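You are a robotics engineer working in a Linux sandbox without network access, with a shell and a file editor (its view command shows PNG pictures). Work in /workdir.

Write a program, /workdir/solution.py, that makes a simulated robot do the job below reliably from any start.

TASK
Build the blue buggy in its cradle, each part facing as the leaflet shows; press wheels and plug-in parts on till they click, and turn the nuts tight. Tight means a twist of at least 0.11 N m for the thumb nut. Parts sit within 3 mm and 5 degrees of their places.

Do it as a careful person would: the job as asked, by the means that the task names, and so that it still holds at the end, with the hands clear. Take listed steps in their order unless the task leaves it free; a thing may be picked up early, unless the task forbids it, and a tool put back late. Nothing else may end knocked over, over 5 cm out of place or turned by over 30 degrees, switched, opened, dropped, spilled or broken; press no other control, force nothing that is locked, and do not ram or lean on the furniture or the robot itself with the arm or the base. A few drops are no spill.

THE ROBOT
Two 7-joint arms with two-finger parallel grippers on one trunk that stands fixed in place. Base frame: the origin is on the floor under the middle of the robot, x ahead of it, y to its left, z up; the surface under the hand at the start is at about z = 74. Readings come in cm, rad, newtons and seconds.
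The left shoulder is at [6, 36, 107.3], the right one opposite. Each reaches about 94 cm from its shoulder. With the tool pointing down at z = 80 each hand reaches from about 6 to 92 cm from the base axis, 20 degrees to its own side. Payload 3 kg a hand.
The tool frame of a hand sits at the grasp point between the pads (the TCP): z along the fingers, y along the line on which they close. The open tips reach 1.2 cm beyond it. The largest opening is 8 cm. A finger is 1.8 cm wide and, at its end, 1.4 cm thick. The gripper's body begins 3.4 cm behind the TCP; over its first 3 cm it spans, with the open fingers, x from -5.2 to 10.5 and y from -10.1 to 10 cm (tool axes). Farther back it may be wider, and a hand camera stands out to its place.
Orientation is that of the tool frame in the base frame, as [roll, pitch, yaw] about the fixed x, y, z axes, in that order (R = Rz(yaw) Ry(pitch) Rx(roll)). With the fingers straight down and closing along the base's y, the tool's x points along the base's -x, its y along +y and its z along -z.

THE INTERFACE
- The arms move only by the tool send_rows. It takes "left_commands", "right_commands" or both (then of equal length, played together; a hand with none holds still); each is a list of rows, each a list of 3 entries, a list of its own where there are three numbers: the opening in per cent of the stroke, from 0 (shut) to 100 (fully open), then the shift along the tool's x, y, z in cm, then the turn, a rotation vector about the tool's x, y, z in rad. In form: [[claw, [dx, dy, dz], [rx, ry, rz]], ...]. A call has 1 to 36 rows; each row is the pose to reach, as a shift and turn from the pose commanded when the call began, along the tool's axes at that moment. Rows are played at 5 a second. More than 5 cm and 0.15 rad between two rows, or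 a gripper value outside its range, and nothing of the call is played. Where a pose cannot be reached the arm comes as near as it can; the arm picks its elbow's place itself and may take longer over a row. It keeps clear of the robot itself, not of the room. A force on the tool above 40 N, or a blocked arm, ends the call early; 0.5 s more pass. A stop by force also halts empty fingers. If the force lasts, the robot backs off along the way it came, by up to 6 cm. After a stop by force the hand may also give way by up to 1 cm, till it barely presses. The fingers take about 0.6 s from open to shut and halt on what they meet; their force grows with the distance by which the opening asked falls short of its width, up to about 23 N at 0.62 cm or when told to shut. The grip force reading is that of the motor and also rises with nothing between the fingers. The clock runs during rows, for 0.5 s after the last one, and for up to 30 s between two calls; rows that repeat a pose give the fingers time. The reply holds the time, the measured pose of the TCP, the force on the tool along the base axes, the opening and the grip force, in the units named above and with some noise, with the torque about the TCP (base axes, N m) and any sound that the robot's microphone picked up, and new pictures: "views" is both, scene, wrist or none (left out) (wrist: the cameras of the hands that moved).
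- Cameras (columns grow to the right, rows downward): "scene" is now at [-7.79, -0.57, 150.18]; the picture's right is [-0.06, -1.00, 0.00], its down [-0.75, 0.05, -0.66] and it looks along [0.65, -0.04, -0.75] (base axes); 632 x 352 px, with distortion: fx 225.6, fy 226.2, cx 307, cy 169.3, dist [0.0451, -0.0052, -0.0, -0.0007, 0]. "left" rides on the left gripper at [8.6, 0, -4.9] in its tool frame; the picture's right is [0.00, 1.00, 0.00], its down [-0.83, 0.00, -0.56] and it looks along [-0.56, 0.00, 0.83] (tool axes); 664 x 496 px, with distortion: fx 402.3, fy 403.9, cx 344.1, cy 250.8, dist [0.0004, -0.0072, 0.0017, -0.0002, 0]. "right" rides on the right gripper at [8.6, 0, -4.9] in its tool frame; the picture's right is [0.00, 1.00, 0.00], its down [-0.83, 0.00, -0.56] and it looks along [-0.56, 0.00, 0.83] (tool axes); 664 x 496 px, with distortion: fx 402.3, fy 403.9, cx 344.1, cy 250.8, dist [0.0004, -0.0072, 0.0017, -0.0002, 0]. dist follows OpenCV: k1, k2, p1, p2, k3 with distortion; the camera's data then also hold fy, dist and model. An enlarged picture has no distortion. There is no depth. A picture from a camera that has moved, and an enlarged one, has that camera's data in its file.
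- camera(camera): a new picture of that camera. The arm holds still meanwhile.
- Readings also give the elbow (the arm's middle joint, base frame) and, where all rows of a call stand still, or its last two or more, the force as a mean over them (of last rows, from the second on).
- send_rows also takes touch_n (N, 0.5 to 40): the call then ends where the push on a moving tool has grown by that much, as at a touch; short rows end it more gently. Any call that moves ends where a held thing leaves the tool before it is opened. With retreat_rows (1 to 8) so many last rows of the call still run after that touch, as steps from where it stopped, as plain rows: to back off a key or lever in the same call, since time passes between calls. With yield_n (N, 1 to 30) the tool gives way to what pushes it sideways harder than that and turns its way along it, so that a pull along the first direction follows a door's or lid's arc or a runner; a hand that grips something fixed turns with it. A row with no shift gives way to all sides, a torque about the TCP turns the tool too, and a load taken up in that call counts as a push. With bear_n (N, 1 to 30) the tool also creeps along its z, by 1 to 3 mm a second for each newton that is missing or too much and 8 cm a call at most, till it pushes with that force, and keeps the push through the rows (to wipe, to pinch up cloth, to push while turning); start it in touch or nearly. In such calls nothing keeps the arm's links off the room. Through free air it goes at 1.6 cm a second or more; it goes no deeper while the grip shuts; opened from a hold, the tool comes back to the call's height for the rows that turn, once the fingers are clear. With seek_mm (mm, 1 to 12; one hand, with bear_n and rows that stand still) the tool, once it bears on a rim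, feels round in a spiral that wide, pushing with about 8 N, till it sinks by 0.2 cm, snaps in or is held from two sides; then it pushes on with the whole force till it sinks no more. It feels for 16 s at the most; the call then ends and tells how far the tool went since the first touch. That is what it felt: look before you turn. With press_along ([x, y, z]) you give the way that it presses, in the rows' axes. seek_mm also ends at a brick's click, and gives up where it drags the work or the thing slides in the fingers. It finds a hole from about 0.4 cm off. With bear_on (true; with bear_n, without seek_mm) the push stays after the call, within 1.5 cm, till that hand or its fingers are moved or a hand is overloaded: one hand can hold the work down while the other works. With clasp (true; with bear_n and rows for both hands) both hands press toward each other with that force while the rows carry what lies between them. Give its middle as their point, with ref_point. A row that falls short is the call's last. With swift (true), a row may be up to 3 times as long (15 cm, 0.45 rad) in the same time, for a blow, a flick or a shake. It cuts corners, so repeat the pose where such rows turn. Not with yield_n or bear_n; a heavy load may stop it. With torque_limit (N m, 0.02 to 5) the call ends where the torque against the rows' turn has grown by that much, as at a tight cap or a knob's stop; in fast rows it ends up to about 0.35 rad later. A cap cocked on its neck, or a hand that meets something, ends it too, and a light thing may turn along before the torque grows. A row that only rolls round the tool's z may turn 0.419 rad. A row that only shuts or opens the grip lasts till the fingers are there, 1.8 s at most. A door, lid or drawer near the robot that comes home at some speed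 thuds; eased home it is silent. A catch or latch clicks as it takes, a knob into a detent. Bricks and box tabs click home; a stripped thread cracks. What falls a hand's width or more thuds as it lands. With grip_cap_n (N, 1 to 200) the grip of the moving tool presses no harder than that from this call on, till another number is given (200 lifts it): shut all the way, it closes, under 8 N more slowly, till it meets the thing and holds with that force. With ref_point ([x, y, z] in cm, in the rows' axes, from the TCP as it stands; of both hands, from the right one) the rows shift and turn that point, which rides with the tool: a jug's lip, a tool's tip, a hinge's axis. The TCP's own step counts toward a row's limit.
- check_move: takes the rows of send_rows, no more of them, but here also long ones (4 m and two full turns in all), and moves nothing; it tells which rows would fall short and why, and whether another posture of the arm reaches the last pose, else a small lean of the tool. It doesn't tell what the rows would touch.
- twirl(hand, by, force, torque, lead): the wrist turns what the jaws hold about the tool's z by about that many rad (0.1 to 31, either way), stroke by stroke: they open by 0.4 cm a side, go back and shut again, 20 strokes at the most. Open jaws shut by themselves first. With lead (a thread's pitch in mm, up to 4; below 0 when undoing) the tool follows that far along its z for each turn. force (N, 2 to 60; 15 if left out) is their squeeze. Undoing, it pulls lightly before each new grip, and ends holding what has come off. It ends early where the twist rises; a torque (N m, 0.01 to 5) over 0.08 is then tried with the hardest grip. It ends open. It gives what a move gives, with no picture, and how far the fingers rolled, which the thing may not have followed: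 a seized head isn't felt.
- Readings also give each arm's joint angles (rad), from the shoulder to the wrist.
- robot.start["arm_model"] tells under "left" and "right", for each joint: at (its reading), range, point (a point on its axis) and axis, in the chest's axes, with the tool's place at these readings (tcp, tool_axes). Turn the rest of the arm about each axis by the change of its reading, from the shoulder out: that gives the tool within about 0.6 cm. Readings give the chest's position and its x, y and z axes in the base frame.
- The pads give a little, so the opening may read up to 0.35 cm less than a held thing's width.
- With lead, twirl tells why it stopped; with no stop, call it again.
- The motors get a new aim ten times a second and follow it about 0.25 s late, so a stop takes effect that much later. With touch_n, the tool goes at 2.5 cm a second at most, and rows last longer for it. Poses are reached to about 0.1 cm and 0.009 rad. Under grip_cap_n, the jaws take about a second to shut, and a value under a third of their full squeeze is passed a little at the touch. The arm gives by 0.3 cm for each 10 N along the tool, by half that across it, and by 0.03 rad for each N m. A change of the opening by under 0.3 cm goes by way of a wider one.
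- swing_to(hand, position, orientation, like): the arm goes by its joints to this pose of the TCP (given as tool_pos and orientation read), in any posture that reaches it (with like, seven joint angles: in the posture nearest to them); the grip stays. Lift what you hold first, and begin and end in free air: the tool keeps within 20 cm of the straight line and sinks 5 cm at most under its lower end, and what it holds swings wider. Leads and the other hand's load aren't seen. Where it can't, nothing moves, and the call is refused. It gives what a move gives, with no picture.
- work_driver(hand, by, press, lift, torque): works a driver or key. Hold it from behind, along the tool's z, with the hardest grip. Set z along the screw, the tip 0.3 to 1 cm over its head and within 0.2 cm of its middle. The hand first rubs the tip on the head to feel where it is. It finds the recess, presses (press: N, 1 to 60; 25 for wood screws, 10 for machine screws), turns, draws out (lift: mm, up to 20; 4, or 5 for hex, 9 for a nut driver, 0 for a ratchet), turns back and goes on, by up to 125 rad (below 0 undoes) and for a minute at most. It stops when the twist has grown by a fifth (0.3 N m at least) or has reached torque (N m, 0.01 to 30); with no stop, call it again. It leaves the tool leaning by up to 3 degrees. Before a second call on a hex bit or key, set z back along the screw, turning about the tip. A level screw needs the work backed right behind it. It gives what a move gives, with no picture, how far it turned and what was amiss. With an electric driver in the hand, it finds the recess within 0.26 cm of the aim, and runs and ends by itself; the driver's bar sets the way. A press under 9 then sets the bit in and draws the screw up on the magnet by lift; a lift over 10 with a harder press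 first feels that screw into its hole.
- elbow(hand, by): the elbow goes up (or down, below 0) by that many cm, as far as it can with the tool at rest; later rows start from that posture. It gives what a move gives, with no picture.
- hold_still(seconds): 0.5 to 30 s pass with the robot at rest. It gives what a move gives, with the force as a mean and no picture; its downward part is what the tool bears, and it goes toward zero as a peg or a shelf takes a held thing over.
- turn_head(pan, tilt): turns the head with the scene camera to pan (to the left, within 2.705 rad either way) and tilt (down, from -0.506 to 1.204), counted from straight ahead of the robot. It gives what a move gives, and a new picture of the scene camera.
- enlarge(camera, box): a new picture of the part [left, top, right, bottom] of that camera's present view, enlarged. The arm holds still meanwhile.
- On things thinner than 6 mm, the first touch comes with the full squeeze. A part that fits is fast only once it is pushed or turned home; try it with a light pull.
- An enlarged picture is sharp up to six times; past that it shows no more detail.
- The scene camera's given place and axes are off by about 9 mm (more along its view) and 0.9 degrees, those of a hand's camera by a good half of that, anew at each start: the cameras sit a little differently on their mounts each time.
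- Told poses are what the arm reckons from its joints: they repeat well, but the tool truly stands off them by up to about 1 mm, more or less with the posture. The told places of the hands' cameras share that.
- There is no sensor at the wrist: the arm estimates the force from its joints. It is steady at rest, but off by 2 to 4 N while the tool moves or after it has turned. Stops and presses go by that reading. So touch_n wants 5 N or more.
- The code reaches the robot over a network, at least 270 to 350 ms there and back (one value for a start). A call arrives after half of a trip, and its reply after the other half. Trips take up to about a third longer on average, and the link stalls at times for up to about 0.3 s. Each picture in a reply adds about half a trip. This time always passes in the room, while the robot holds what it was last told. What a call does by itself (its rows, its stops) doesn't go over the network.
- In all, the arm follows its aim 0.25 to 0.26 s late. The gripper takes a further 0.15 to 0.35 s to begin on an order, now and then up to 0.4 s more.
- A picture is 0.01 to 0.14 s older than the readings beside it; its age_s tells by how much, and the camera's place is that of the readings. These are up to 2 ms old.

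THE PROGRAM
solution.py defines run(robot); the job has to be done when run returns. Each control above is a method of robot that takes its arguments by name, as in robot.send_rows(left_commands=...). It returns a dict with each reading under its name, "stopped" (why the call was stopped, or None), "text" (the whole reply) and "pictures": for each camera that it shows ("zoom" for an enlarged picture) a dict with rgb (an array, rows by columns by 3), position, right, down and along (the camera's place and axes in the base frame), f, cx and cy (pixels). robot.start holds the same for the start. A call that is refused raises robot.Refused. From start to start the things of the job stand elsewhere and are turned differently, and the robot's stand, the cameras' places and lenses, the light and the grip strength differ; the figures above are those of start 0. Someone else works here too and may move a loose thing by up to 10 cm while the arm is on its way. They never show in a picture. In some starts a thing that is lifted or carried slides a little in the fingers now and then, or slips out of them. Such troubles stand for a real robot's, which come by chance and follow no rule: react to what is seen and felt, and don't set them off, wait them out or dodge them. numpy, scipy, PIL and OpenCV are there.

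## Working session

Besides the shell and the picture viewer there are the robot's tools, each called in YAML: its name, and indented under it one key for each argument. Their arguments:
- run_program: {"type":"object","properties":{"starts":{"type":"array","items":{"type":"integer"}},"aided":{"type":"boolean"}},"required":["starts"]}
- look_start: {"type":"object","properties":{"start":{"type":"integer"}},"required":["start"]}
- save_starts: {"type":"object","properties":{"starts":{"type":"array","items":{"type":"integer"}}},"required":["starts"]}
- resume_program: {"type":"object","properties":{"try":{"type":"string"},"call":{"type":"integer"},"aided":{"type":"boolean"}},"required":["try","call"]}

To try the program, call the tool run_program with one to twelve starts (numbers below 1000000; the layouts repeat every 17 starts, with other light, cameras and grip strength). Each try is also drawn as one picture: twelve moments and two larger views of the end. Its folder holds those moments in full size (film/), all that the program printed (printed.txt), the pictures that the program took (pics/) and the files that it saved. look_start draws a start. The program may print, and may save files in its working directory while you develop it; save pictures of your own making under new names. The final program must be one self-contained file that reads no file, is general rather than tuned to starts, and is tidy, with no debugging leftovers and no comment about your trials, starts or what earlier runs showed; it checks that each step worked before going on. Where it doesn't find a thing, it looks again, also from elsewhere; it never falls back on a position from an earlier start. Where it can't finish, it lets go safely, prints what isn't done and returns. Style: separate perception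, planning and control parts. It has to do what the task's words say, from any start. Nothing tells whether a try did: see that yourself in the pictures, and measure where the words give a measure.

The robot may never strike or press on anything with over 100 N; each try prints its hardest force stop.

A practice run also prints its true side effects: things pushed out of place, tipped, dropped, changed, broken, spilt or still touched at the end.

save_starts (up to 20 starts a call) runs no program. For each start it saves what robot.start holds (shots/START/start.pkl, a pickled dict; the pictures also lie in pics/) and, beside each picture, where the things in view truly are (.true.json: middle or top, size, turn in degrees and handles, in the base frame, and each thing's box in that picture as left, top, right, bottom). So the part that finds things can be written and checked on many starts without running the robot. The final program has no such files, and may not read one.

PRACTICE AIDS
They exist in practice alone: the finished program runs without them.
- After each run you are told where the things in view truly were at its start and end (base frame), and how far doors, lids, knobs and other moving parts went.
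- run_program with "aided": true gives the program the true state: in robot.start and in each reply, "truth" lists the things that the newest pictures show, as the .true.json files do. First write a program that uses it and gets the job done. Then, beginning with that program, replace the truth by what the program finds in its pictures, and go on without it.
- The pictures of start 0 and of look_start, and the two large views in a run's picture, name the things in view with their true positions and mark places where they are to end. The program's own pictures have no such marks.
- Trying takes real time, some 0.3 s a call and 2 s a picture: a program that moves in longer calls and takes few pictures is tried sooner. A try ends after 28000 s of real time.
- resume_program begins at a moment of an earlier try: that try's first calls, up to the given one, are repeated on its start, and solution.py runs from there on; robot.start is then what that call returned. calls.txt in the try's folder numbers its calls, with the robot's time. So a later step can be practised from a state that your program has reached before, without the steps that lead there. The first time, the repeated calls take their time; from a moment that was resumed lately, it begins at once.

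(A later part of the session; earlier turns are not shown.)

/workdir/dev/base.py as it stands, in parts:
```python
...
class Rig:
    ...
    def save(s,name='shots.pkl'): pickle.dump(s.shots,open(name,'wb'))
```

```bash
cd /workdir; ls runs/047_start323 runs/047_start323/pics | tail -8
```

```text
dev/build.sh [final] builds solution.py (dev adds dev/trailer.py: log.txt + rec.pkl per run; touch /workdir/STOP aborts runs). dev/t22.py THRESH layouts = planner-only test.
TODO: battery label band at z=+0.3 (both sides) when upright -> up/down check not yet in code
Context 4: dev/ed.py rep(file_letter, old|(from,to), new); dev/rec.py RUN START a b prints calls. Run 017: pipeline works up to nuts; FRONT nuts: open fingertips must stay >0.7 above deck (sensor socket 0.6 high) or the buggy is swung out.
dev/lg.py RUN [starts] = compact logs; lib.py: R=rec(run,start); b=state(R,n) (Builder at call n); view(b,R,n); truth(R,n,kind); dev/opts.py = dev switches (skip nuts)
Context 5: makeshift_grips/eased/hindrances added; dev/t40 (why no plan), t41 (survey crops), t42 (plan one part): args layout,kind,x,y
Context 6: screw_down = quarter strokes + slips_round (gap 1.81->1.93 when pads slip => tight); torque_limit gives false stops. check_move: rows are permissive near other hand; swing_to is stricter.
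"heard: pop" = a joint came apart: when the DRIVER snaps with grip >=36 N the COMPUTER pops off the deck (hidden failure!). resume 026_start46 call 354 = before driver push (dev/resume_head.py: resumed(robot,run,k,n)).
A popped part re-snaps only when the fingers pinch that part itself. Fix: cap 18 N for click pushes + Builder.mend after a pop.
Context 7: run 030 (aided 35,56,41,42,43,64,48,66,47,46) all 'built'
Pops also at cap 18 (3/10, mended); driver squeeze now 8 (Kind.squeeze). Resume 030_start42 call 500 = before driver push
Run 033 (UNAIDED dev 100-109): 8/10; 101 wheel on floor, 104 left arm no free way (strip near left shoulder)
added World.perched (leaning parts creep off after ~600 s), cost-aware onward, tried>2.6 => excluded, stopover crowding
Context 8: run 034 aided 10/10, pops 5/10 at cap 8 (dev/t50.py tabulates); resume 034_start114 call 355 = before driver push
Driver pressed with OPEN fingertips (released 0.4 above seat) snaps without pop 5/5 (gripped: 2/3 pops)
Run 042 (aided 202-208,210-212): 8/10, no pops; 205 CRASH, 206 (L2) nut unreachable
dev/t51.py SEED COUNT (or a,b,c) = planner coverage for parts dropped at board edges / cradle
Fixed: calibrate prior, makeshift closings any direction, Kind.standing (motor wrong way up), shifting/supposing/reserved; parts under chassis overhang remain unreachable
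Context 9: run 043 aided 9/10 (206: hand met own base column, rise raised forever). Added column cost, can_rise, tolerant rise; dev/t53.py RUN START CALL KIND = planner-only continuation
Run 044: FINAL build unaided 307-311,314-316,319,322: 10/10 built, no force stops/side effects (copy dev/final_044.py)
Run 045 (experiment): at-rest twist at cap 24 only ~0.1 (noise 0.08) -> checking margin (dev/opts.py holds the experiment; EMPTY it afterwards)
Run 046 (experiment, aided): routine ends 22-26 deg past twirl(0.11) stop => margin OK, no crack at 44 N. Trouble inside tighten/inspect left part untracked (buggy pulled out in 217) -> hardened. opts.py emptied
518_right.json
518_right.png
525_right.json
525_right.png
527_right.json
527_right.png
531_right.json
531_right.png
```

```bash
cd /workdir && rm -f dev/v.png && python - <<'E'
import glob, os
from PIL import Image, ImageDraw
ims=[]
for d in sorted(glob.glob('runs/047_*')):
    p=sorted(glob.glob(d+'/pics/*.png'))
    im=Image.open(p[-1]).convert('RGB')
    im=im.resize((500,int(500*im.height/im.width)))
    ImageDraw.Draw(im).text((4,4),os.path.basename(d)+' '+os.path.basename(p[-1]),fill=(255,0,0))
    ims.append(im)
h=max(i.height for i in ims)
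M=Image.new('RGB',(2000,3*h))
for k,i in enumerate(ims): M.paste(i,(k%4*500,k//4*h))
M.save('dev/v.png')
E
```

```text
(no output)
```

View /workdir/dev/v.png

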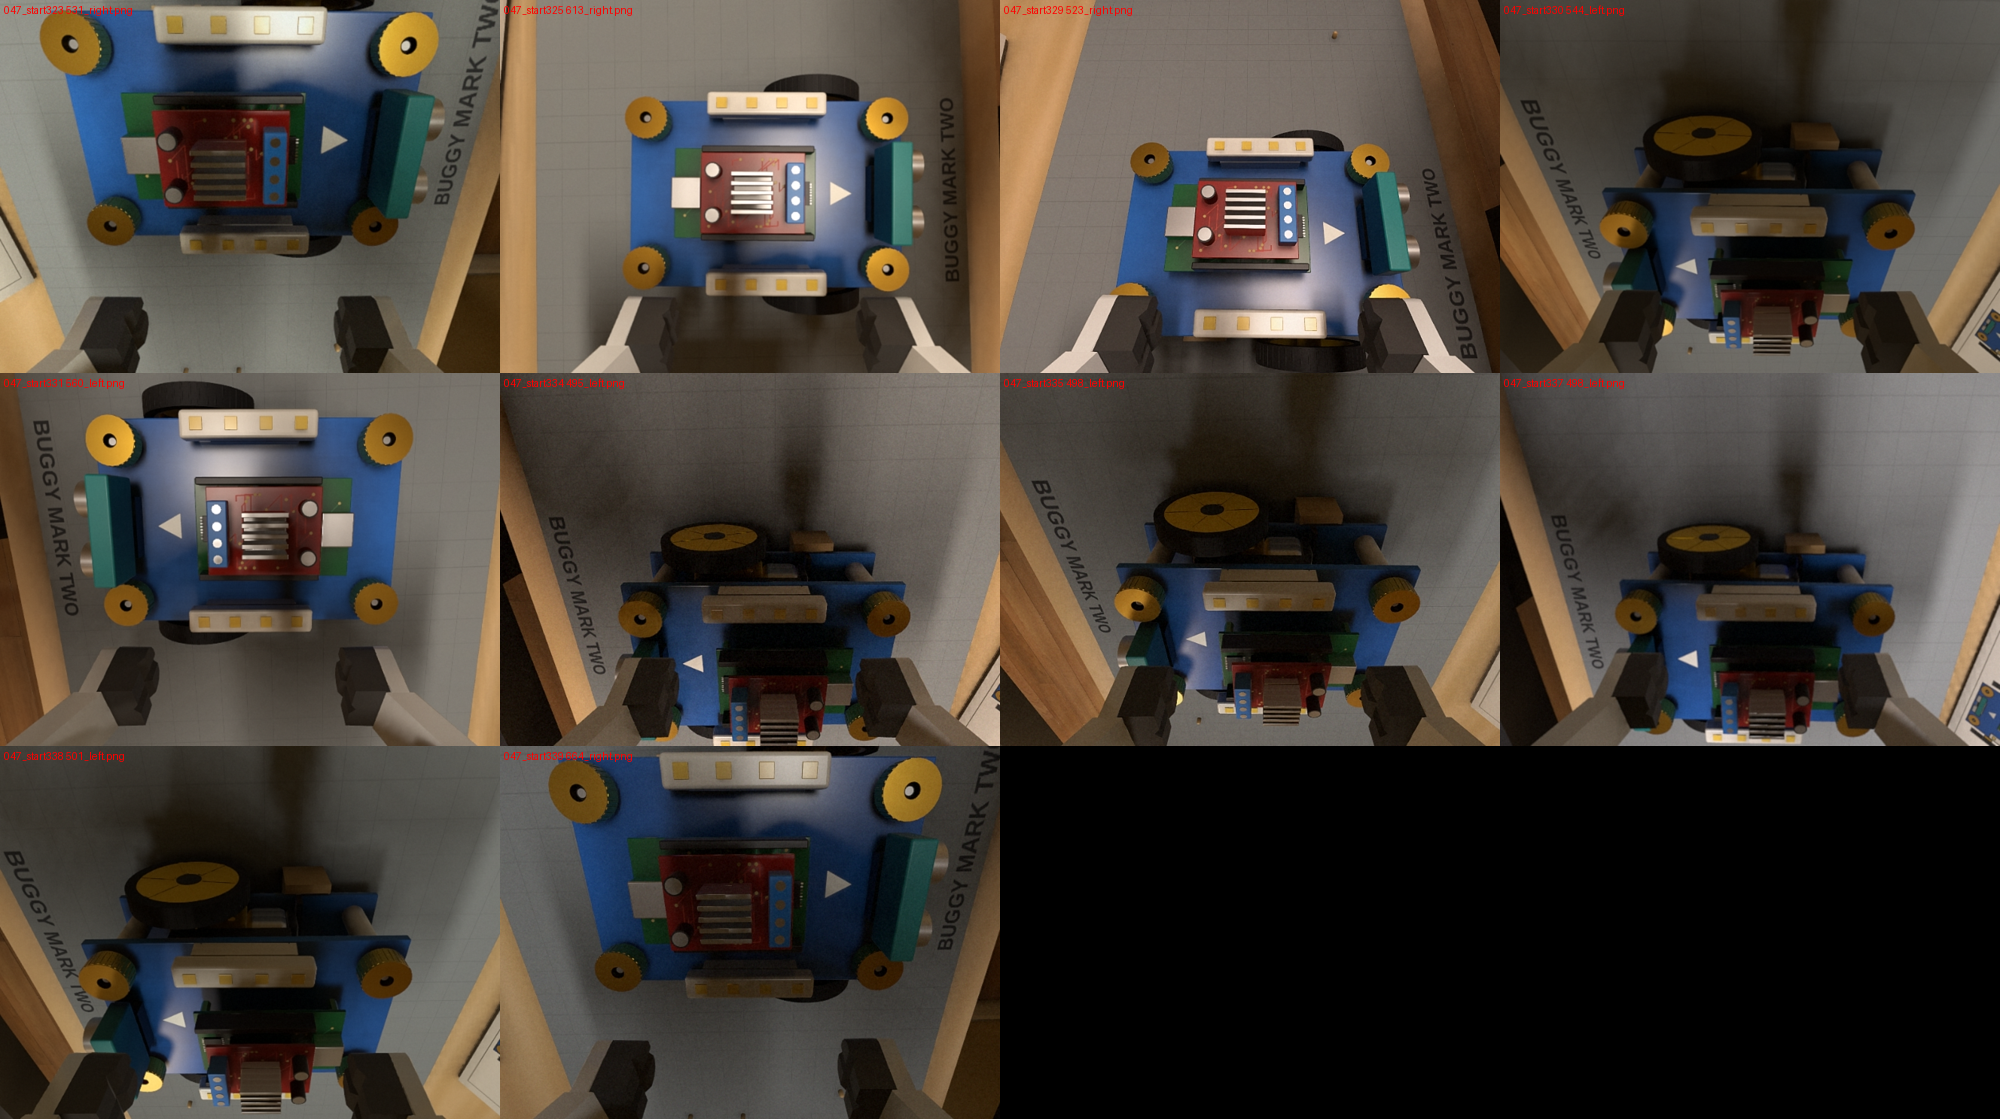

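```bash
cd /workdir && cp solution.py dev/final_047.py; head -5 runs/047_start323/calls.txt; tail -5 runs/047_start323/calls.txt; for d in runs/047_*; do echo $d snap $(grep -ci snap $d/calls.txt) pop $(grep -ci 'pop' $d/calls.txt) crack $(grep -ci crack $d/calls.txt) thud $(grep -ci thud $d/calls.txt); done; ls runs/047_start323 runs/047_start323/film
```

```text
1 2.6 s swing_to
2 4.1 s swing_to
3 4.4 s camera
4 7.4 s swing_to
5 7.8 s camera
474 1234.4 s send_rows
475 1236.5 s send_rows
476 1236.8 s camera
477 1239.1 s send_rows
478 1242.7 s swing_to
runs/047_start323 snap 0 pop 0 crack 0 thud 0
runs/047_start325 snap 0 pop 0 crack 0 thud 0
runs/047_start329 snap 0 pop 0 crack 0 thud 0
runs/047_start330 snap 0 pop 0 crack 0 thud 0
runs/047_start331 snap 0 pop 0 crack 0 thud 0
runs/047_start334 snap 0 pop 0 crack 0 thud 0
runs/047_start335 snap 0 pop 0 crack 0 thud 0
runs/047_start337 snap 0 pop 0 crack 0 thud 0
runs/047_start338 snap 0 pop 0 crack 0 thud 0
runs/047_start339 snap 0 pop 0 crack 0 thud 0
runs/047_start323:
calls.txt
film
film.png
pics
printed.txt
solution.py

runs/047_start323/film:
00_0s.png
01_39s.png
02_108s.png
03_154s.png
04_216s.png
05_306s.png
06_379s.png
07_537s.png
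08_747s.png
09_934s.png
10_1093s.png
11_1243s.png
```

View /workdir/runs/047_start339/film.png

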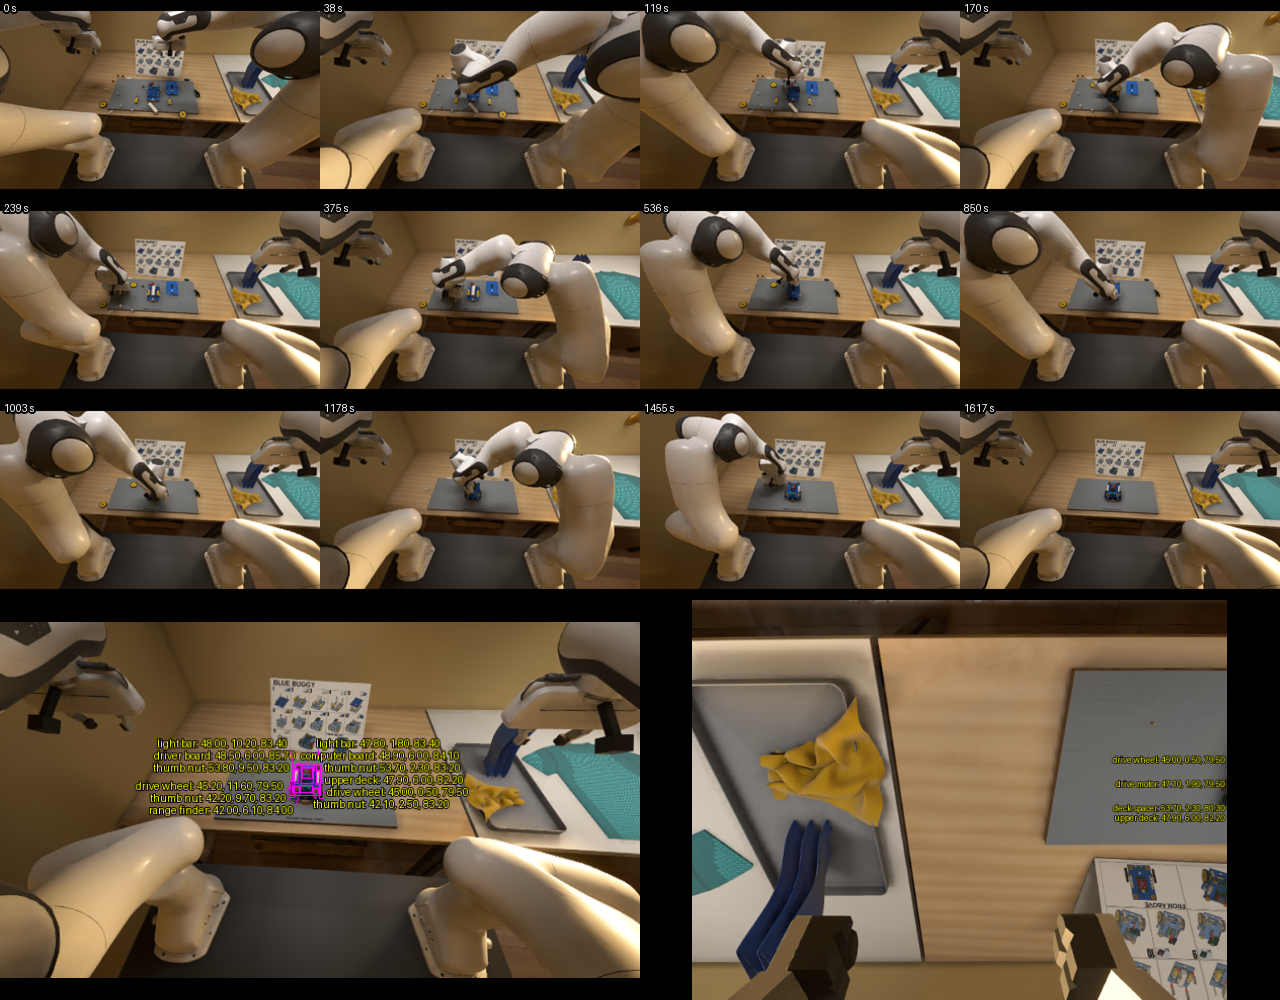

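View /workdir/dev/leaflet.png

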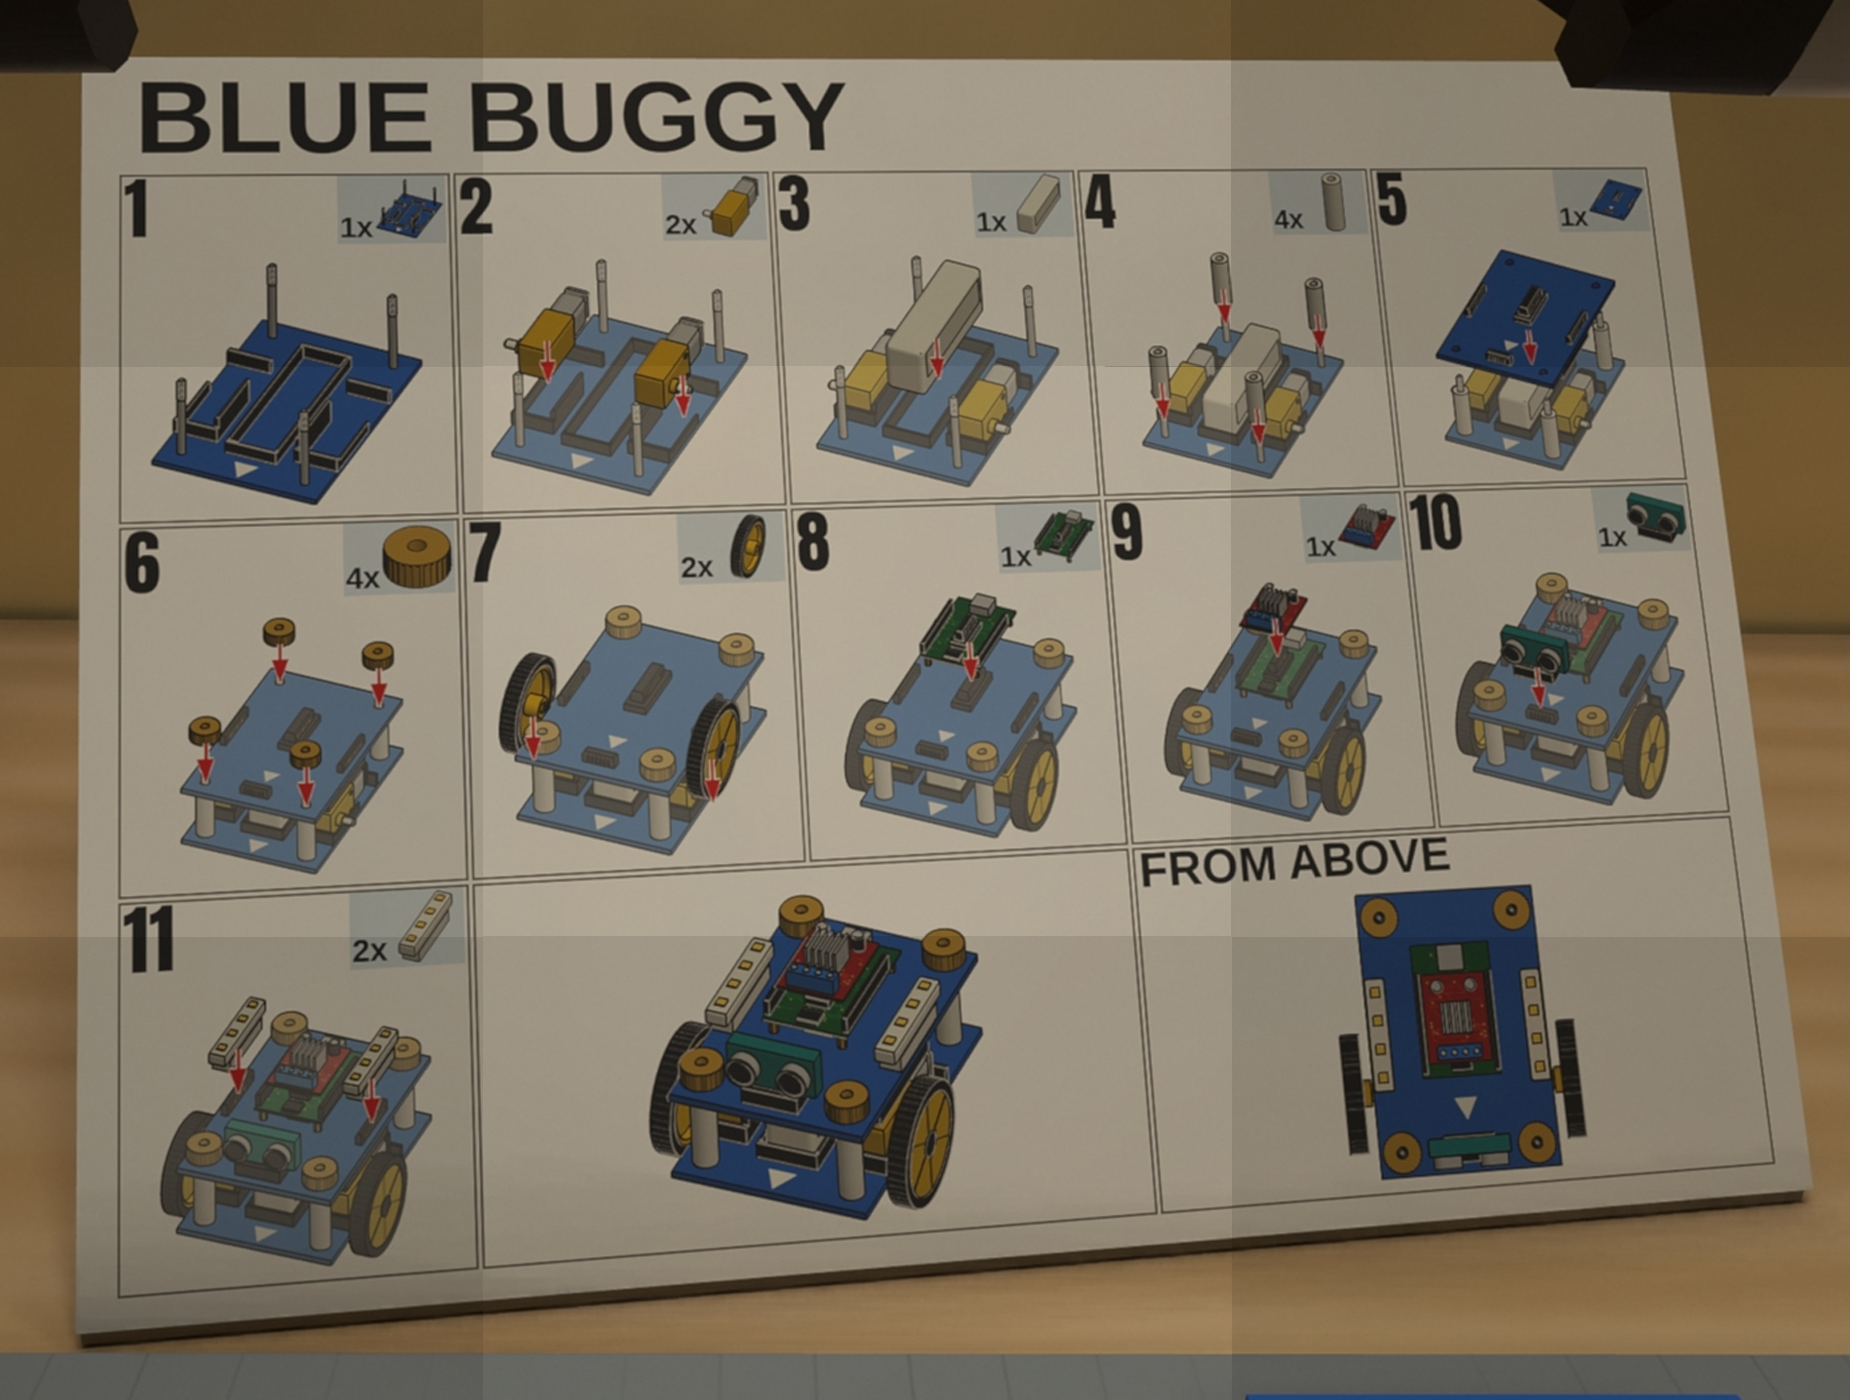

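```bash
cd /workdir && sed -n 1,480p solution.py
```

```text
"""Builds the blue buggy in its cradle, in the order of the leaflet.

Lengths are in cm, angles in rad, and a pose is a 4 x 4 matrix. The file has five parts:
geometry, the kit (shapes and places of the parts), perception, planning and control.
"""
import copy
import functools
import itertools
from dataclasses import dataclass, field, replace

import cv2
import numpy as np
from scipy import ndimage, optimize
from scipy.spatial.transform import Rotation

# ======================================================================================
# Geometry
# ======================================================================================

X, Y, Z = np.eye(3)
DEG = np.pi / 180


def unit(v):
    v = np.asarray(v, float)
    return v / (np.linalg.norm(v, axis=-1, keepdims=True) + 1e-12)


def dot(a, b):
    return np.einsum('...i,...i->...', a, b)


def pose(rotation=np.eye(3), position=(0, 0, 0)):
    T = np.eye(4)
    T[:3, :3], T[:3, 3] = rotation, position
    return T


def shift(vector):
    return pose(position=vector)


def turn(rotvec):
    return pose(cv2.Rodrigues(np.asarray(rotvec, float))[0])


def inverse(T):
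    return np.linalg.inv(T)


def apply(T, points):
    return np.asarray(points) @ T[:3, :3].T + T[:3, 3]


def rotvec_of(T):
    return Rotation.from_matrix(T[:3, :3]).as_rotvec()


def nudged(T, step):
    """T shifted by step[:3] and turned about its own origin by step[3:], in the outer axes."""
    return pose(turn(step[3:])[:3, :3] @ T[:3, :3], T[:3, 3] + step[:3])


def stirred(poses, pivot, steps):
    """Like nudged, for rows of steps, and turning about a point given in the poses' own axes."""
    moved = np.array(np.broadcast_to(poses @ shift(pivot), (len(steps), 4, 4)))
    moved[:, :3, :3] = Rotation.from_rotvec(steps[:, 3:]).as_matrix() @ moved[:, :3, :3]
    moved[:, :3, 3] += steps[:, :3]
    return moved @ shift(-pivot)


def level_steps(extent):
    """A grid of steps within an extent of x, y and turn about z."""
    x, y, yaw = (grid.ravel() for grid in np.meshgrid(*(np.linspace(-e, e, n) for e, n in zip(extent, (21, 21, 7)))))
    return np.c_[x, y, np.zeros((len(x), 3)), yaw]


def step_between(A, B):
    """The step for which nudged(A, step) is B."""
    return np.r_[B[:3, 3] - A[:3, 3], rotvec_of(B[:3, :3] @ A[:3, :3].T)]


def apart(A, B):
    """The distance and the angle between two poses."""
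    step = step_between(A, B)
    return np.linalg.norm(step[:3]), np.linalg.norm(step[3:])


def aligning(a, b):
    """The rotation vector of the least turn that takes direction a to direction b."""
    normal = np.cross(a, b)
    return unit(normal) * np.arctan2(np.linalg.norm(normal), a @ b)


def sphere_points(count):
    """Directions spread evenly over a sphere."""
    z, angle = np.linspace(-1, 1, 2 * count + 1)[1::2], np.arange(count) * np.pi * (3 - np.sqrt(5))
    return np.c_[np.sqrt(1 - z * z) * np.cos(angle), np.sqrt(1 - z * z) * np.sin(angle), z]


@dataclass
class Solid:
    """A block, or with an axis the rod inside that block, in one paint."""
    low: np.ndarray
    high: np.ndarray
    paint: str
    axis: int = -1
    fillet: float = 0.0
    outlined: bool = True

    def edges(self, spacing):
        """Rows of point, tangent, the two normals that meet there, and radius of rounding."""
        middle, half = (self.low + self.high) / 2, (self.high - self.low) / 2
        for k in range(3) if self.axis < 0 else [self.axis]:
            along, u, v = np.roll(np.eye(3), -k, 0)
            radius = self.fillet if self.axis < 0 else half @ u
            count = int(round(2 * (half[k] - self.fillet) / spacing))
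            for a, b, i in itertools.product((u, -u), (v, -v), range(count)):
                offset = along * (half[k] - self.fillet) * ((2 * i + 1) / count - 1)
                yield np.r_[middle + (a + b) * (half - radius) + offset, along, a, b, radius]
            if self.axis >= 0:
                count = max(10, int(2 * np.pi * radius / spacing))
                for end, angle in itertools.product((along, -along), np.arange(count) * 2 * np.pi / count):
                    out = u * np.cos(angle) + v * np.sin(angle)
                    point = middle + out * (radius - self.fillet) + end * (half[k] - self.fillet)
                    yield np.r_[point, np.cross(along, out), out, end, self.fillet]

    def patches(self, spacing):
        """Rows of point, normal and area that cover the surface."""
        middle, half = (self.low + self.high) / 2, (self.high - self.low) / 2
        counts = np.ceil(2 * half / spacing).astype(int)
        ticks = [h * ((2 * np.arange(n) + 1) / n - 1) for h, n in zip(half, counts)]
        cell = 2 * half / counts
        for k in range(3) if self.axis < 0 else [self.axis]:
            along, u, v = np.roll(np.eye(3), -k, 0)
            i, j = (k + 1) % 3, (k + 2) % 3
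            for end, a, b in itertools.product((along, -along), ticks[i], ticks[j]):
                if self.axis < 0 or np.hypot(a, b) < half[i]:
                    yield np.r_[middle + end * half[k] + a * u + b * v, end, cell[i] * cell[j]]
            if self.axis >= 0:
                count = max(6, int(2 * np.pi * half[i] / spacing))
                for c, angle in itertools.product(ticks[k], np.arange(count) * 2 * np.pi / count):
                    out = u * np.cos(angle) + v * np.sin(angle)
                    yield np.r_[middle + out * half[i] + c * along, out, cell[k] * 2 * np.pi * half[i] / count]


def span(extent):
    """A pair of bounds, from such a pair or from a half width about zero."""
    return sorted(extent) if np.ndim(extent) else (-extent, extent)


def block(x, y, z, paint, **options):
    low, high = np.array([span(x), span(y), span(z)], float).T
    return Solid(low, high, paint, **options)


def rod(x, y, z, radius, paint, **options):
    """A rod along the one coordinate that is given as a pair of bounds."""
    axis = [np.ndim(c) for c in (x, y, z)].index(1)
    bounds = [c if np.ndim(c) else (c - radius, c + radius) for c in (x, y, z)]
    return block(*bounds, paint, axis=axis, **options)


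class Shape:
    """A rigid set of solids, with samples of its edges and its surface."""

    def __init__(self, solids, spacing=None):
        self.solids = solids
        low, high = np.array([s.low for s in solids]), np.array([s.high for s in solids])
        self.middles, self.halves = (low + high) / 2, (high - low) / 2
        self.low, self.high = low.min(0), high.max(0)
        self.middle, self.radius = (self.low + self.high) / 2, np.linalg.norm(self.high - self.low) / 2
        self.corners = np.array(list(itertools.product(*zip(self.low, self.high))))
        self.paints = np.array([PAINT_NAMES.index(s.paint) for s in solids])
        self.rods = np.flatnonzero([s.axis >= 0 for s in solids])
        self.across = np.array([np.arange(3) != solids[i].axis for i in self.rods], float).reshape(-1, 3)
        self.rod_radii = dot(self.halves[self.rods], self.across) / 2
        if spacing:
            self.edges = np.array([np.r_[row, i] for i, s in enumerate(solids) if s.outlined
                                   for row in s.edges(spacing)])
            patches = np.array([np.r_[row, i] for i, s in enumerate(solids) for row in s.patches(spacing)])
            self.patches = patches[self.distance(patches[:, :3] + 0.005 * patches[:, 3:6]) > 0]
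            rims = self.edges[:, :3] + self.edges[:, 12:13] * unit(self.edges[:, 6:9] + self.edges[:, 9:12])
            self.skin = np.r_[rims, self.patches[:, :3]]
            tips = np.unique((self.skin @ sphere_points(60).T).argmax(0))
            self.feet = np.r_[self.skin[tips], self.skin[::len(self.skin) // 40]]

    def distance(self, points):
        """Signed distance of points from the surface."""
        offset = np.abs(np.ascontiguousarray(points.T)[:, None] - self.middles.T[..., None])
        beyond = offset - self.halves.T[..., None]
        if len(self.rods):
            across = self.across.T[..., None]
            radial = np.sqrt((offset[:, self.rods] ** 2 * across).sum(0)) - self.rod_radii[:, None]
            axial = (beyond[:, self.rods] * (1 - across)).sum(0)
            beyond[:, self.rods] = radial, axial, np.minimum(axial, 0) - 1e3
        return (np.sqrt((np.maximum(beyond, 0) ** 2).sum(0)) + np.minimum(beyond.max(0), 0)).min(0)

    def cast(self, eye, rays):
        """How far each ray from eye goes till it meets each solid (infinite for a miss)."""
        origin = eye - self.middles
        slope = 1 / np.where(np.abs(rays) < 1e-9, 1e-9, rays)
        enter, leave = np.full((2, len(rays), len(origin)), [[[0.0]], [[np.inf]]])
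        for k in range(3):
            middle, half = np.outer(slope[:, k], -origin[:, k]), np.outer(np.abs(slope[:, k]), self.halves[:, k])
            enter, leave = np.maximum(enter, middle - half), np.minimum(leave, middle + half)
        if len(self.rods):
            flat = origin[self.rods] * self.across
            a, b = rays ** 2 @ self.across.T + 1e-12, rays @ flat.T
            square = b * b - a * (dot(flat, flat) - self.rod_radii ** 2)
            root = np.sqrt(np.abs(square)) * np.sign(square)
            enter[:, self.rods] = np.maximum(enter[:, self.rods], (-b - root) / a)
            leave[:, self.rods] = np.minimum(leave[:, self.rods], (-b + root) / a)
        return np.where(enter < leave, enter, np.inf)


@dataclass(eq=False)
class Body:
    """A shape at a pose."""
    shape: Shape
    pose: np.ndarray

    @property
    def middle(self):
        return apply(self.pose, self.shape.middle)

    @property
    def corners(self):
        return apply(self.pose, self.shape.corners)

    @property
    def skin(self):
        return apply(self.pose, self.shape.skin)

    def distance(self, points):
        return self.shape.distance((points - self.pose[:3, 3]) @ self.pose[:3, :3])

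    def cast(self, eye, rays):
        return self.shape.cast((eye - self.pose[:3, 3]) @ self.pose[:3, :3], rays @ self.pose[:3, :3])


def overlap(a, b):
    """How deep one body reaches into another."""
    if np.linalg.norm(a.middle - b.middle) > a.shape.radius + b.shape.radius:
        return -np.inf
    return max(-b.distance(a.skin).min(), np.max(a.shape.halves.min(1) - b.distance(apply(a.pose, a.shape.middles))))


def first_hits(bodies, eye, rays):
    """The depth and the paint of what each ray from eye meets first (paint -1 for nothing)."""
    depth, paint = np.full(len(rays), np.inf), np.full(len(rays), -1)
    for body in bodies:
        towards = body.middle - eye
        near = np.flatnonzero(towards @ towards - (rays @ towards) ** 2 < body.shape.radius ** 2)
        if len(near):
            depths = body.cast(eye, rays[near])
            first, least = depths.argmin(1), depths.min(1)
            nearer = least < depth[near]
            depth[near[nearer]], paint[near[nearer]] = least[nearer], body.shape.paints[first[nearer]]
    return depth, paint


# ======================================================================================
# The kit
# ======================================================================================
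# A part's axes are those that it has on the finished buggy: x to the rear and z up. Seats
# are given from the middle of the top of the chassis plate.

# A paint, relative to the grey mat under the same light: log brightness, its spread,
# (R - G) and (G - B) as shares of R + G + B, and the spread of its saturation.
PAINTS = {
    'mat': (-0.03, 0.16, 0.002, 0.003, 0.008), 'wood': (0.13, 0.22, 0.103, 0.106, 0.008),
    'paper': (0.42, 0.3, 0.031, 0.03, 0.02), 'white': (0.1, 0.45, 0.042, 0.045, 0.02),
    'black': (-1.45, 0.5, 0.008, -0.01, 0.01), 'steel': (-0.1, 0.45, 0.026, 0.02, 0.02),
    'yellow': (-0.12, 0.4, 0.123, 0.3, 0.03), 'brass': (-0.25, 0.45, 0.148, 0.257, 0.02),
    'red': (-0.42, 0.32, 0.35, 0.03, 0.11), 'green': (-0.72, 0.35, -0.18, 0.18, 0.08),
    'teal': (-0.55, 0.4, -0.22, 0.03, 0.04), 'blue': (-0.1, 0.25, -0.14, -0.208, 0.03),
    'amber': (0.38, 0.22, 0.062, 0.14, 0.035)}
PAINT_NAMES = list(PAINTS)
SIDES = (1, -1)
POSTS = [(x, y) for x in (5.8, -5.8) for y in (3.6, -3.6)]
TABLE_HEIGHT = 74.0
TABLE_LEVEL, BOARD_LEVEL, DECK_LEVEL = -4.4, -2.6, 4.2

TABLE = Shape([block((-20, 50), 62, (TABLE_LEVEL - 3, TABLE_LEVEL), 'wood')])
SURROUNDS = Shape([block(90, (65, 90), 90, 'wood'), block(90, (-90, -63), (-9, 28), 'wood')])
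BOARD = Shape(
    [block((-15, 17), 34, (BOARD_LEVEL - 0.02, BOARD_LEVEL), 'mat'),
     block((-15, 17), 34, (TABLE_LEVEL, BOARD_LEVEL - 0.02), 'wood', outlined=False)], 1.5)
CRADLE = Shape(
    [block(6.6, 3.6, (BOARD_LEVEL, -0.4), 'wood')]
    + [block((7.2 * s, 7.7 * s), 1.5, (BOARD_LEVEL, 0), 'wood') for s in SIDES]
    + [block((2.05, 4.45), (5 * s, 5.5 * s), (BOARD_LEVEL, 0), 'wood') for s in SIDES], 0.6)
PEGS = Shape([rod(x, y, (BOARD_LEVEL, BOARD_LEVEL + 0.8), 0.24, 'wood')
              for x, y in [(-7.5, 21), (-7.5, -21), *itertools.product((1.5, 6.5), (24, 28.5))]])
LEAFLET = Shape([block((0, 0.3), 21, (0.4, 30.1), 'paper'), block((0, 2), 20, (0.4, 27), 'paper', outlined=False)], 1.5)
LEAFLET_FOOT = Shape([block((0, 0.3), 21, (0.4, 4), 'paper'), block((0.1, 0.2), 25, (-3, 4), 'wood')])
LEAFLET_BASE = Shape([block((0, 16), 21.3, (0, 0.3), 'paper')])
LEAFLET_LEAN = turn(29.5 * DEG * Y)

CHASSIS = Shape(
    [block(7, 4.8, (-0.4, 0), 'blue', fillet=0.08), block((-6.2, -5.55), 0.3, (0, 0.02), 'white', outlined=False)]
    + [rod(x, y, (-0.2, 5.2), 0.23, 'steel', fillet=0.15) for x, y in POSTS]
    + [solid for s in SIDES for solid in (
        block(4.91, (1.26 * s, 1.5 * s), (0, 0.8), 'black'),
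        block((4.66 * s, 4.91 * s), 1.5, (0, 0.8), 'black'),
        block((-4.0, -0.1), (2.27 * s, 2.57 * s), (0, 1.48), 'black'),
        block((-4.0, -0.1), (4.58 * s, 4.8 * s), (0, 0.6), 'black'),
        block((-4.26, -3.96), (2.27 * s, 4.8 * s), (0, 0.9), 'black'),
        block((2.55, 2.85), (2.27 * s, 4.8 * s), (0, 0.9), 'black'))], 0.5)
DECK = Shape(
    [block(7, 4.8, (-0.4, 0), 'blue', fillet=0.06), block((-3.8, -3.35), 0.25, (0, 0.02), 'white', outlined=False),
     block((-0.9, 2.9), 0.7, (0, 0.5), 'black'), block((-0.5, 2.5), 0.4, (0.5, 1.1), 'black'),
     block((-6.1, -5.5), 1, (0, 0.6), 'black')]
    + [block(1.8, (4.0 * s, 4.4 * s), (0, 0.6), 'black') for s in SIDES]
    + [block((-3.7, 1.9), (2.87 * s, 4.27 * s), (-1.95, -0.4), 'black') for s in SIDES]
    + [rod(x, y, (0, 0.005), 0.29, 'black') for x, y in POSTS], 0.5)
MOTOR = Shape(
    [block((-3.2, 0.6), 0.95, 1.1, 'yellow', fillet=0.2), block((0.6, 2.7), 0.8, 1, 'steel', fillet=0.45),
     block((2.7, 3.2), 0.7, 0.9, 'black', fillet=0.2),
     rod(-2.1, (0.95, 1.35), 0, 0.43, 'yellow'), rod(-2.1, (1.25, 2.15), 0, 0.27, 'white', fillet=0.1)], 0.3)
BATTERY = Shape([block(4.6, 1.2, 1.65, 'white', fillet=0.25)], 0.4)
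SPACER = Shape([rod(0, 0, (-1.9, 1.9), 0.6, 'white'), rod(0, 0, (-1.905, 1.905), 0.27, 'black')], 0.2)
NUT = Shape([rod(0, 0, (0.3, 1.2), 1, 'brass'), rod(0, 0, (0, 0.3), 0.6, 'brass'),
             rod(0, 0, (1, 1.205), 0.28, 'black'), rod(0, 0, (-0.005, 0.2), 0.33, 'black')], 0.2)
WHEEL = Shape([rod(0, 0, (0.4, 1.4), 2.9, 'black'), rod(0, 0, (0.395, 1.405), 2.4, 'yellow'),
               rod(0, 0, (1, 1.41), 0.6, 'black'), rod(0, 0, (0, 0.4), 0.65, 'yellow'),
               rod(0, 0, (-0.005, 0.2), 0.33, 'black')], 0.35)
COMPUTER = Shape(
    [block(3.3, 2.1, (0.8, 0.96), 'green'), block((1.95, 3.25), 0.7, (0.96, 1.7), 'steel'),
     block((-1.8, 1.0), 0.6, (0.96, 1.4), 'black'), block((-1.5, 0.7), 0.3, (1.4, 2.0), 'black'),
     block((-3, -2.1), 0.55, (0.96, 1.1), 'black'), block(1.74, 0.64, (0.1, 0.8), 'black')]
    + [block((-3.1, 1.9), (1.82 * s, 2.1 * s), (0.96, 1.8), 'black') for s in SIDES]
    + [rod(2.9 * a, 1.7 * b, (0, 0.8), 0.21, 'brass') for a in SIDES for b in SIDES], 0.3)
DRIVER = Shape(
    [block(2.2, 1.7, (0.8, 0.96), 'red'), block((-2.05, -1.35), 1.2, (0.96, 1.8), 'blue'),
     block(0.8, 0.8, (0.96, 2.3), 'steel'), block(1.38, 0.58, (0, 0.8), 'black')]
    + [rod(1.6, 0.9 * s, (0.96, 1.7), 0.32, 'black') for s in SIDES], 0.25)
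SENSOR = Shape(
    [block(0.45, 2.2, (0.8, 2.9), 'teal', fillet=0.1), block((-0.78, 0.58), 1.38, (0, 0.8), 'black')]
    + [solid for s in SIDES for solid in (rod((-1.05, -0.45), 1.25 * s, 1.85, 0.75, 'steel'),
                                          rod((-1.06, -1), 1.25 * s, 1.85, 0.6, 'black'))], 0.25)
STRIP = Shape(
    [block(2.8, 0.55, (0.8, 1.6), 'white', fillet=0.12), block(2.18, 0.58, (0, 0.8), 'white')]
    + [block((x - 0.25, x + 0.25), 0.25, (1.6, 1.63), 'amber', outlined=False) for x in (-2.1, -0.7, 0.7, 2.1)], 0.25)


@dataclass
class Pinch:
    """A spot at which the pads can take a part, and how far past that spot the fingertips may reach."""
    centre: tuple
    axis: np.ndarray
    width: float
    bites: tuple
    cost: float = 0.0


def spins(count):
    """Evenly spaced turns about z."""
    return np.array([turn(Z * 2 * np.pi * k / count) for k in range(count)])


@dataclass(eq=False)
class Kind:
    """A kind of part: how it looks, where the fingers may take it and how it goes on.

    travel is the length over which it goes home and thread the last of that, which takes turning.
    twins are the turns that leave it as it is. A squat part rights itself if it is set down askew.
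    lettering is the height of the print on the sides of a part that has no other up and down.
    ledge is the width of a pinch beside which the open fingertips can press on the part.
    """
    name: str
    shape: Shape
    paint: str
    seats: list
    pinches: list
    travel: float
    joint: str = 'rests'
    twins: np.ndarray = field(default_factory=lambda: spins(1))
    squat: bool = False
    lettering: float = 0.0
    thread: float = 0.0
    ledge: float = 0.0

    def outward(self, seat):
        """The direction in which the part would come off a seat."""
        return seat[:3, 2] if abs(seat[2, 2]) < 0.5 else Z

    def standing(self, seat):
        """The turn in which the part best stands on the board on its way to a seat."""
        return OVER if seat[2, 2] < -0.5 else np.eye(4)


OVER = turn(np.pi * X)
ROUND = spins(24)
KINDS = [
    Kind('motor', MOTOR, 'yellow', [shift((-0.705, 3.575, 1.1)), shift((-0.705, -3.575, 1.1)) @ OVER],
         [Pinch((x, 0, 0.85 * s), Y, 1.9, (0.3, 0.13), cost) for x, cost in ((-2.2, 0.1), (-1.1, 0), (-0.3, 0.1)) for s in SIDES]
         + [Pinch((0, 0, 0), X, 6.4, (0.5,), 0.5), Pinch((-1.1, 0, 0), Z, 2.2, (0.5,), 0.5)],
         1.5, squat=True),
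    Kind('battery', BATTERY, 'white', [shift((0, 0, 1.65))],
         [Pinch((x, 0, 1.15 * s), Y, 2.4, (0.4, 0.2), 0.15 * abs(x)) for x in (0, 2, -2) for s in SIDES]
         + [Pinch((2 * s, 0, 0), Z, 3.3, (0.6,), 0.3) for s in SIDES],
         2.3, twins=spins(2), lettering=0.3),
    Kind('spacer', SPACER, 'white', [shift((x, y, 1.9)) for x, y in POSTS],
         [Pinch((0, 0, 1.2), Y, 1.2, (0.8, 0.4))],
         5.2, twins=np.r_[ROUND, ROUND @ OVER]),
    Kind('deck', DECK, 'blue', [shift((0, 0, DECK_LEVEL))],
         [Pinch((x, 0, 0.3), Y, 1.4, (0.15,), 0.3 * x) for x in (0.1, 1.1, 2.1)] + [Pinch((1, 0, 0.3), X, 3.8, (0.15,), 0.6)]
         + [Pinch((0, 3.57 * s, -1.3), Y, 1.4, (0.5,), 0.5) for s in SIDES],
         1.6),
    Kind('nut', NUT, 'brass', [shift((x, y, DECK_LEVEL)) for x, y in POSTS],
         [Pinch((0, 0, 0.75), Y, 2, (0.45, 0.2, -0.03))],
         1.0, 'screws', ROUND, squat=True, thread=0.48),
    Kind('wheel', WHEEL, 'yellow', [shift((-2.805, 4.9 * s, 1.1)) @ turn(-s * np.pi / 2 * X) for s in SIDES],
         [Pinch((0, 0, 0.9), Y, 5.8, (0.55, 0.35))],
         0.85, 'clicks', ROUND, squat=True),
    Kind('computer', COMPUTER, 'green', [shift((1, 0, 4.7))],
         [Pinch((0, 0, 1.35), Y, 4.2, (0.6, 0.3)), Pinch((0, 0, 0.9), X, 6.6, (0.5,), 0.6)],
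         0.6, 'clicks', squat=True),
    Kind('driver', DRIVER, 'red', [shift((0.6, 0, 6.1))],
         [Pinch((0, 0, 1.8), Y, 1.6, (0.5, 0.25)), Pinch((0, 0, 0.88), Y, 3.4, (0.25,), 0.5),
          Pinch((0, 0, 0.88), X, 4.4, (0.3,), 0.5), Pinch((0, 0, 0.35), Y, 1.16, (0.25,), 0.2)],
         0.6, 'clicks', ledge=1.6),
    Kind('sensor', SENSOR, 'teal', [shift((-5.7, 0, 4.25))],
         [Pinch((-0.05, 0, 2.2), Y, 4.4, (0.65, 0.4))] + [Pinch((-0.3, s, 1.9), X, 1.5, (0.55,), 0.6) for s in SIDES],
         0.6, 'clicks'),
    Kind('strip', STRIP, 'white', [shift((0, 4.2 * s, 4.25)) for s in SIDES],
         [Pinch((x, 0, 1.15), Y, 1.16, (0.5, 0.25), 0.3 * abs(x)) for x in (0, 2, -2)]
         + [Pinch((0, 0, 1.23), X, 5.6, (0.5,), 0.3)],
         0.6, 'clicks', spins(2), squat=True)]


def finger_thickness(z):
    return np.interp(z, (-2.9, 1.2), (2.65, 1.4))


@functools.cache
def fingers(gap):
    """The two fingers in the tool frame, that far apart."""
    return Shape([block(0.9, (gap / 2 * s, (gap / 2 + finger_thickness(np.mean(z))) * s), z, 'black')
                  for s in SIDES for z in ((0.4, 1.2), (-1.2, 0.4), (-3.4, -1.2))])


PALM = Shape([block(1.9, 10.1, (-9.5, -3.4), 'white'), block((-5.2, -1.9), 1.6, (-8.2, -4.6), 'black'),
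              block((7.6, 10.5), 1.4, (-8, -4.5), 'black'), block((1.9, 7.6), 0.6, (-8, -6), 'black'),
              rod(0, 0, (-16, -9.5), 5, 'white')], 1.0)
TRUNK = Shape([rod(0, 0, (0, 160), 10.5, 'white')])
HAND_BOUNDS = Shape([block((-7, 10.5), 10, (-35, 1.2), 'white')])
CAMERA_MOUNT = shift((8.6, 0, -4.9)) @ turn(-34.2 * DEG * Y) @ turn(90 * DEG * Z)


# ======================================================================================
# Perception
# ======================================================================================

TINT_TICKS = np.arange(-2.6, 1.4, 0.1), np.arange(-0.6, 0.8, 0.02), np.arange(-0.6, 0.6, 0.02)
MAT_COLOUR = np.array([1.02, 1, 0.98])
# A mount that is fitted from afar misplaces things near the fingers by this much (camera axes, to be added).
NEAR_BIAS = 0, -0.1, 0.06
SIGHTS = sphere_points(160)
LEVEL_SLACK = 0.5, 0.5, 0.04, 0.005, 0.005, 0.3


@functools.cache
def likelihoods():
    """The likelihood of each tint (rows) under each paint (columns), and last under the best of them."""
    light, *chroma = (grid.ravel() for grid in np.meshgrid(*TINT_TICKS, indexing='ij'))
    columns = []
    for mean_light, light_spread, *mean_chroma, spread in PAINTS.values():
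        strength, hue = np.linalg.norm(mean_chroma), unit(np.add(mean_chroma, 0.01))
        off = np.transpose(chroma) - mean_chroma
        narrow = 0.004 + 0.04 * strength + 0.01 * np.exp(-light)
        wide = narrow + spread
        misfit = (((light - mean_light) / light_spread) ** 2 + (off @ hue / wide) ** 2
                  + (off @ [hue[1], -hue[0]] / narrow) ** 2)
        columns.append((1 + misfit / 6) ** -4.5 / (light_spread * wide * narrow))
    return np.ascontiguousarray(np.transpose(columns + [np.max(columns, 0)]), np.float32)
```

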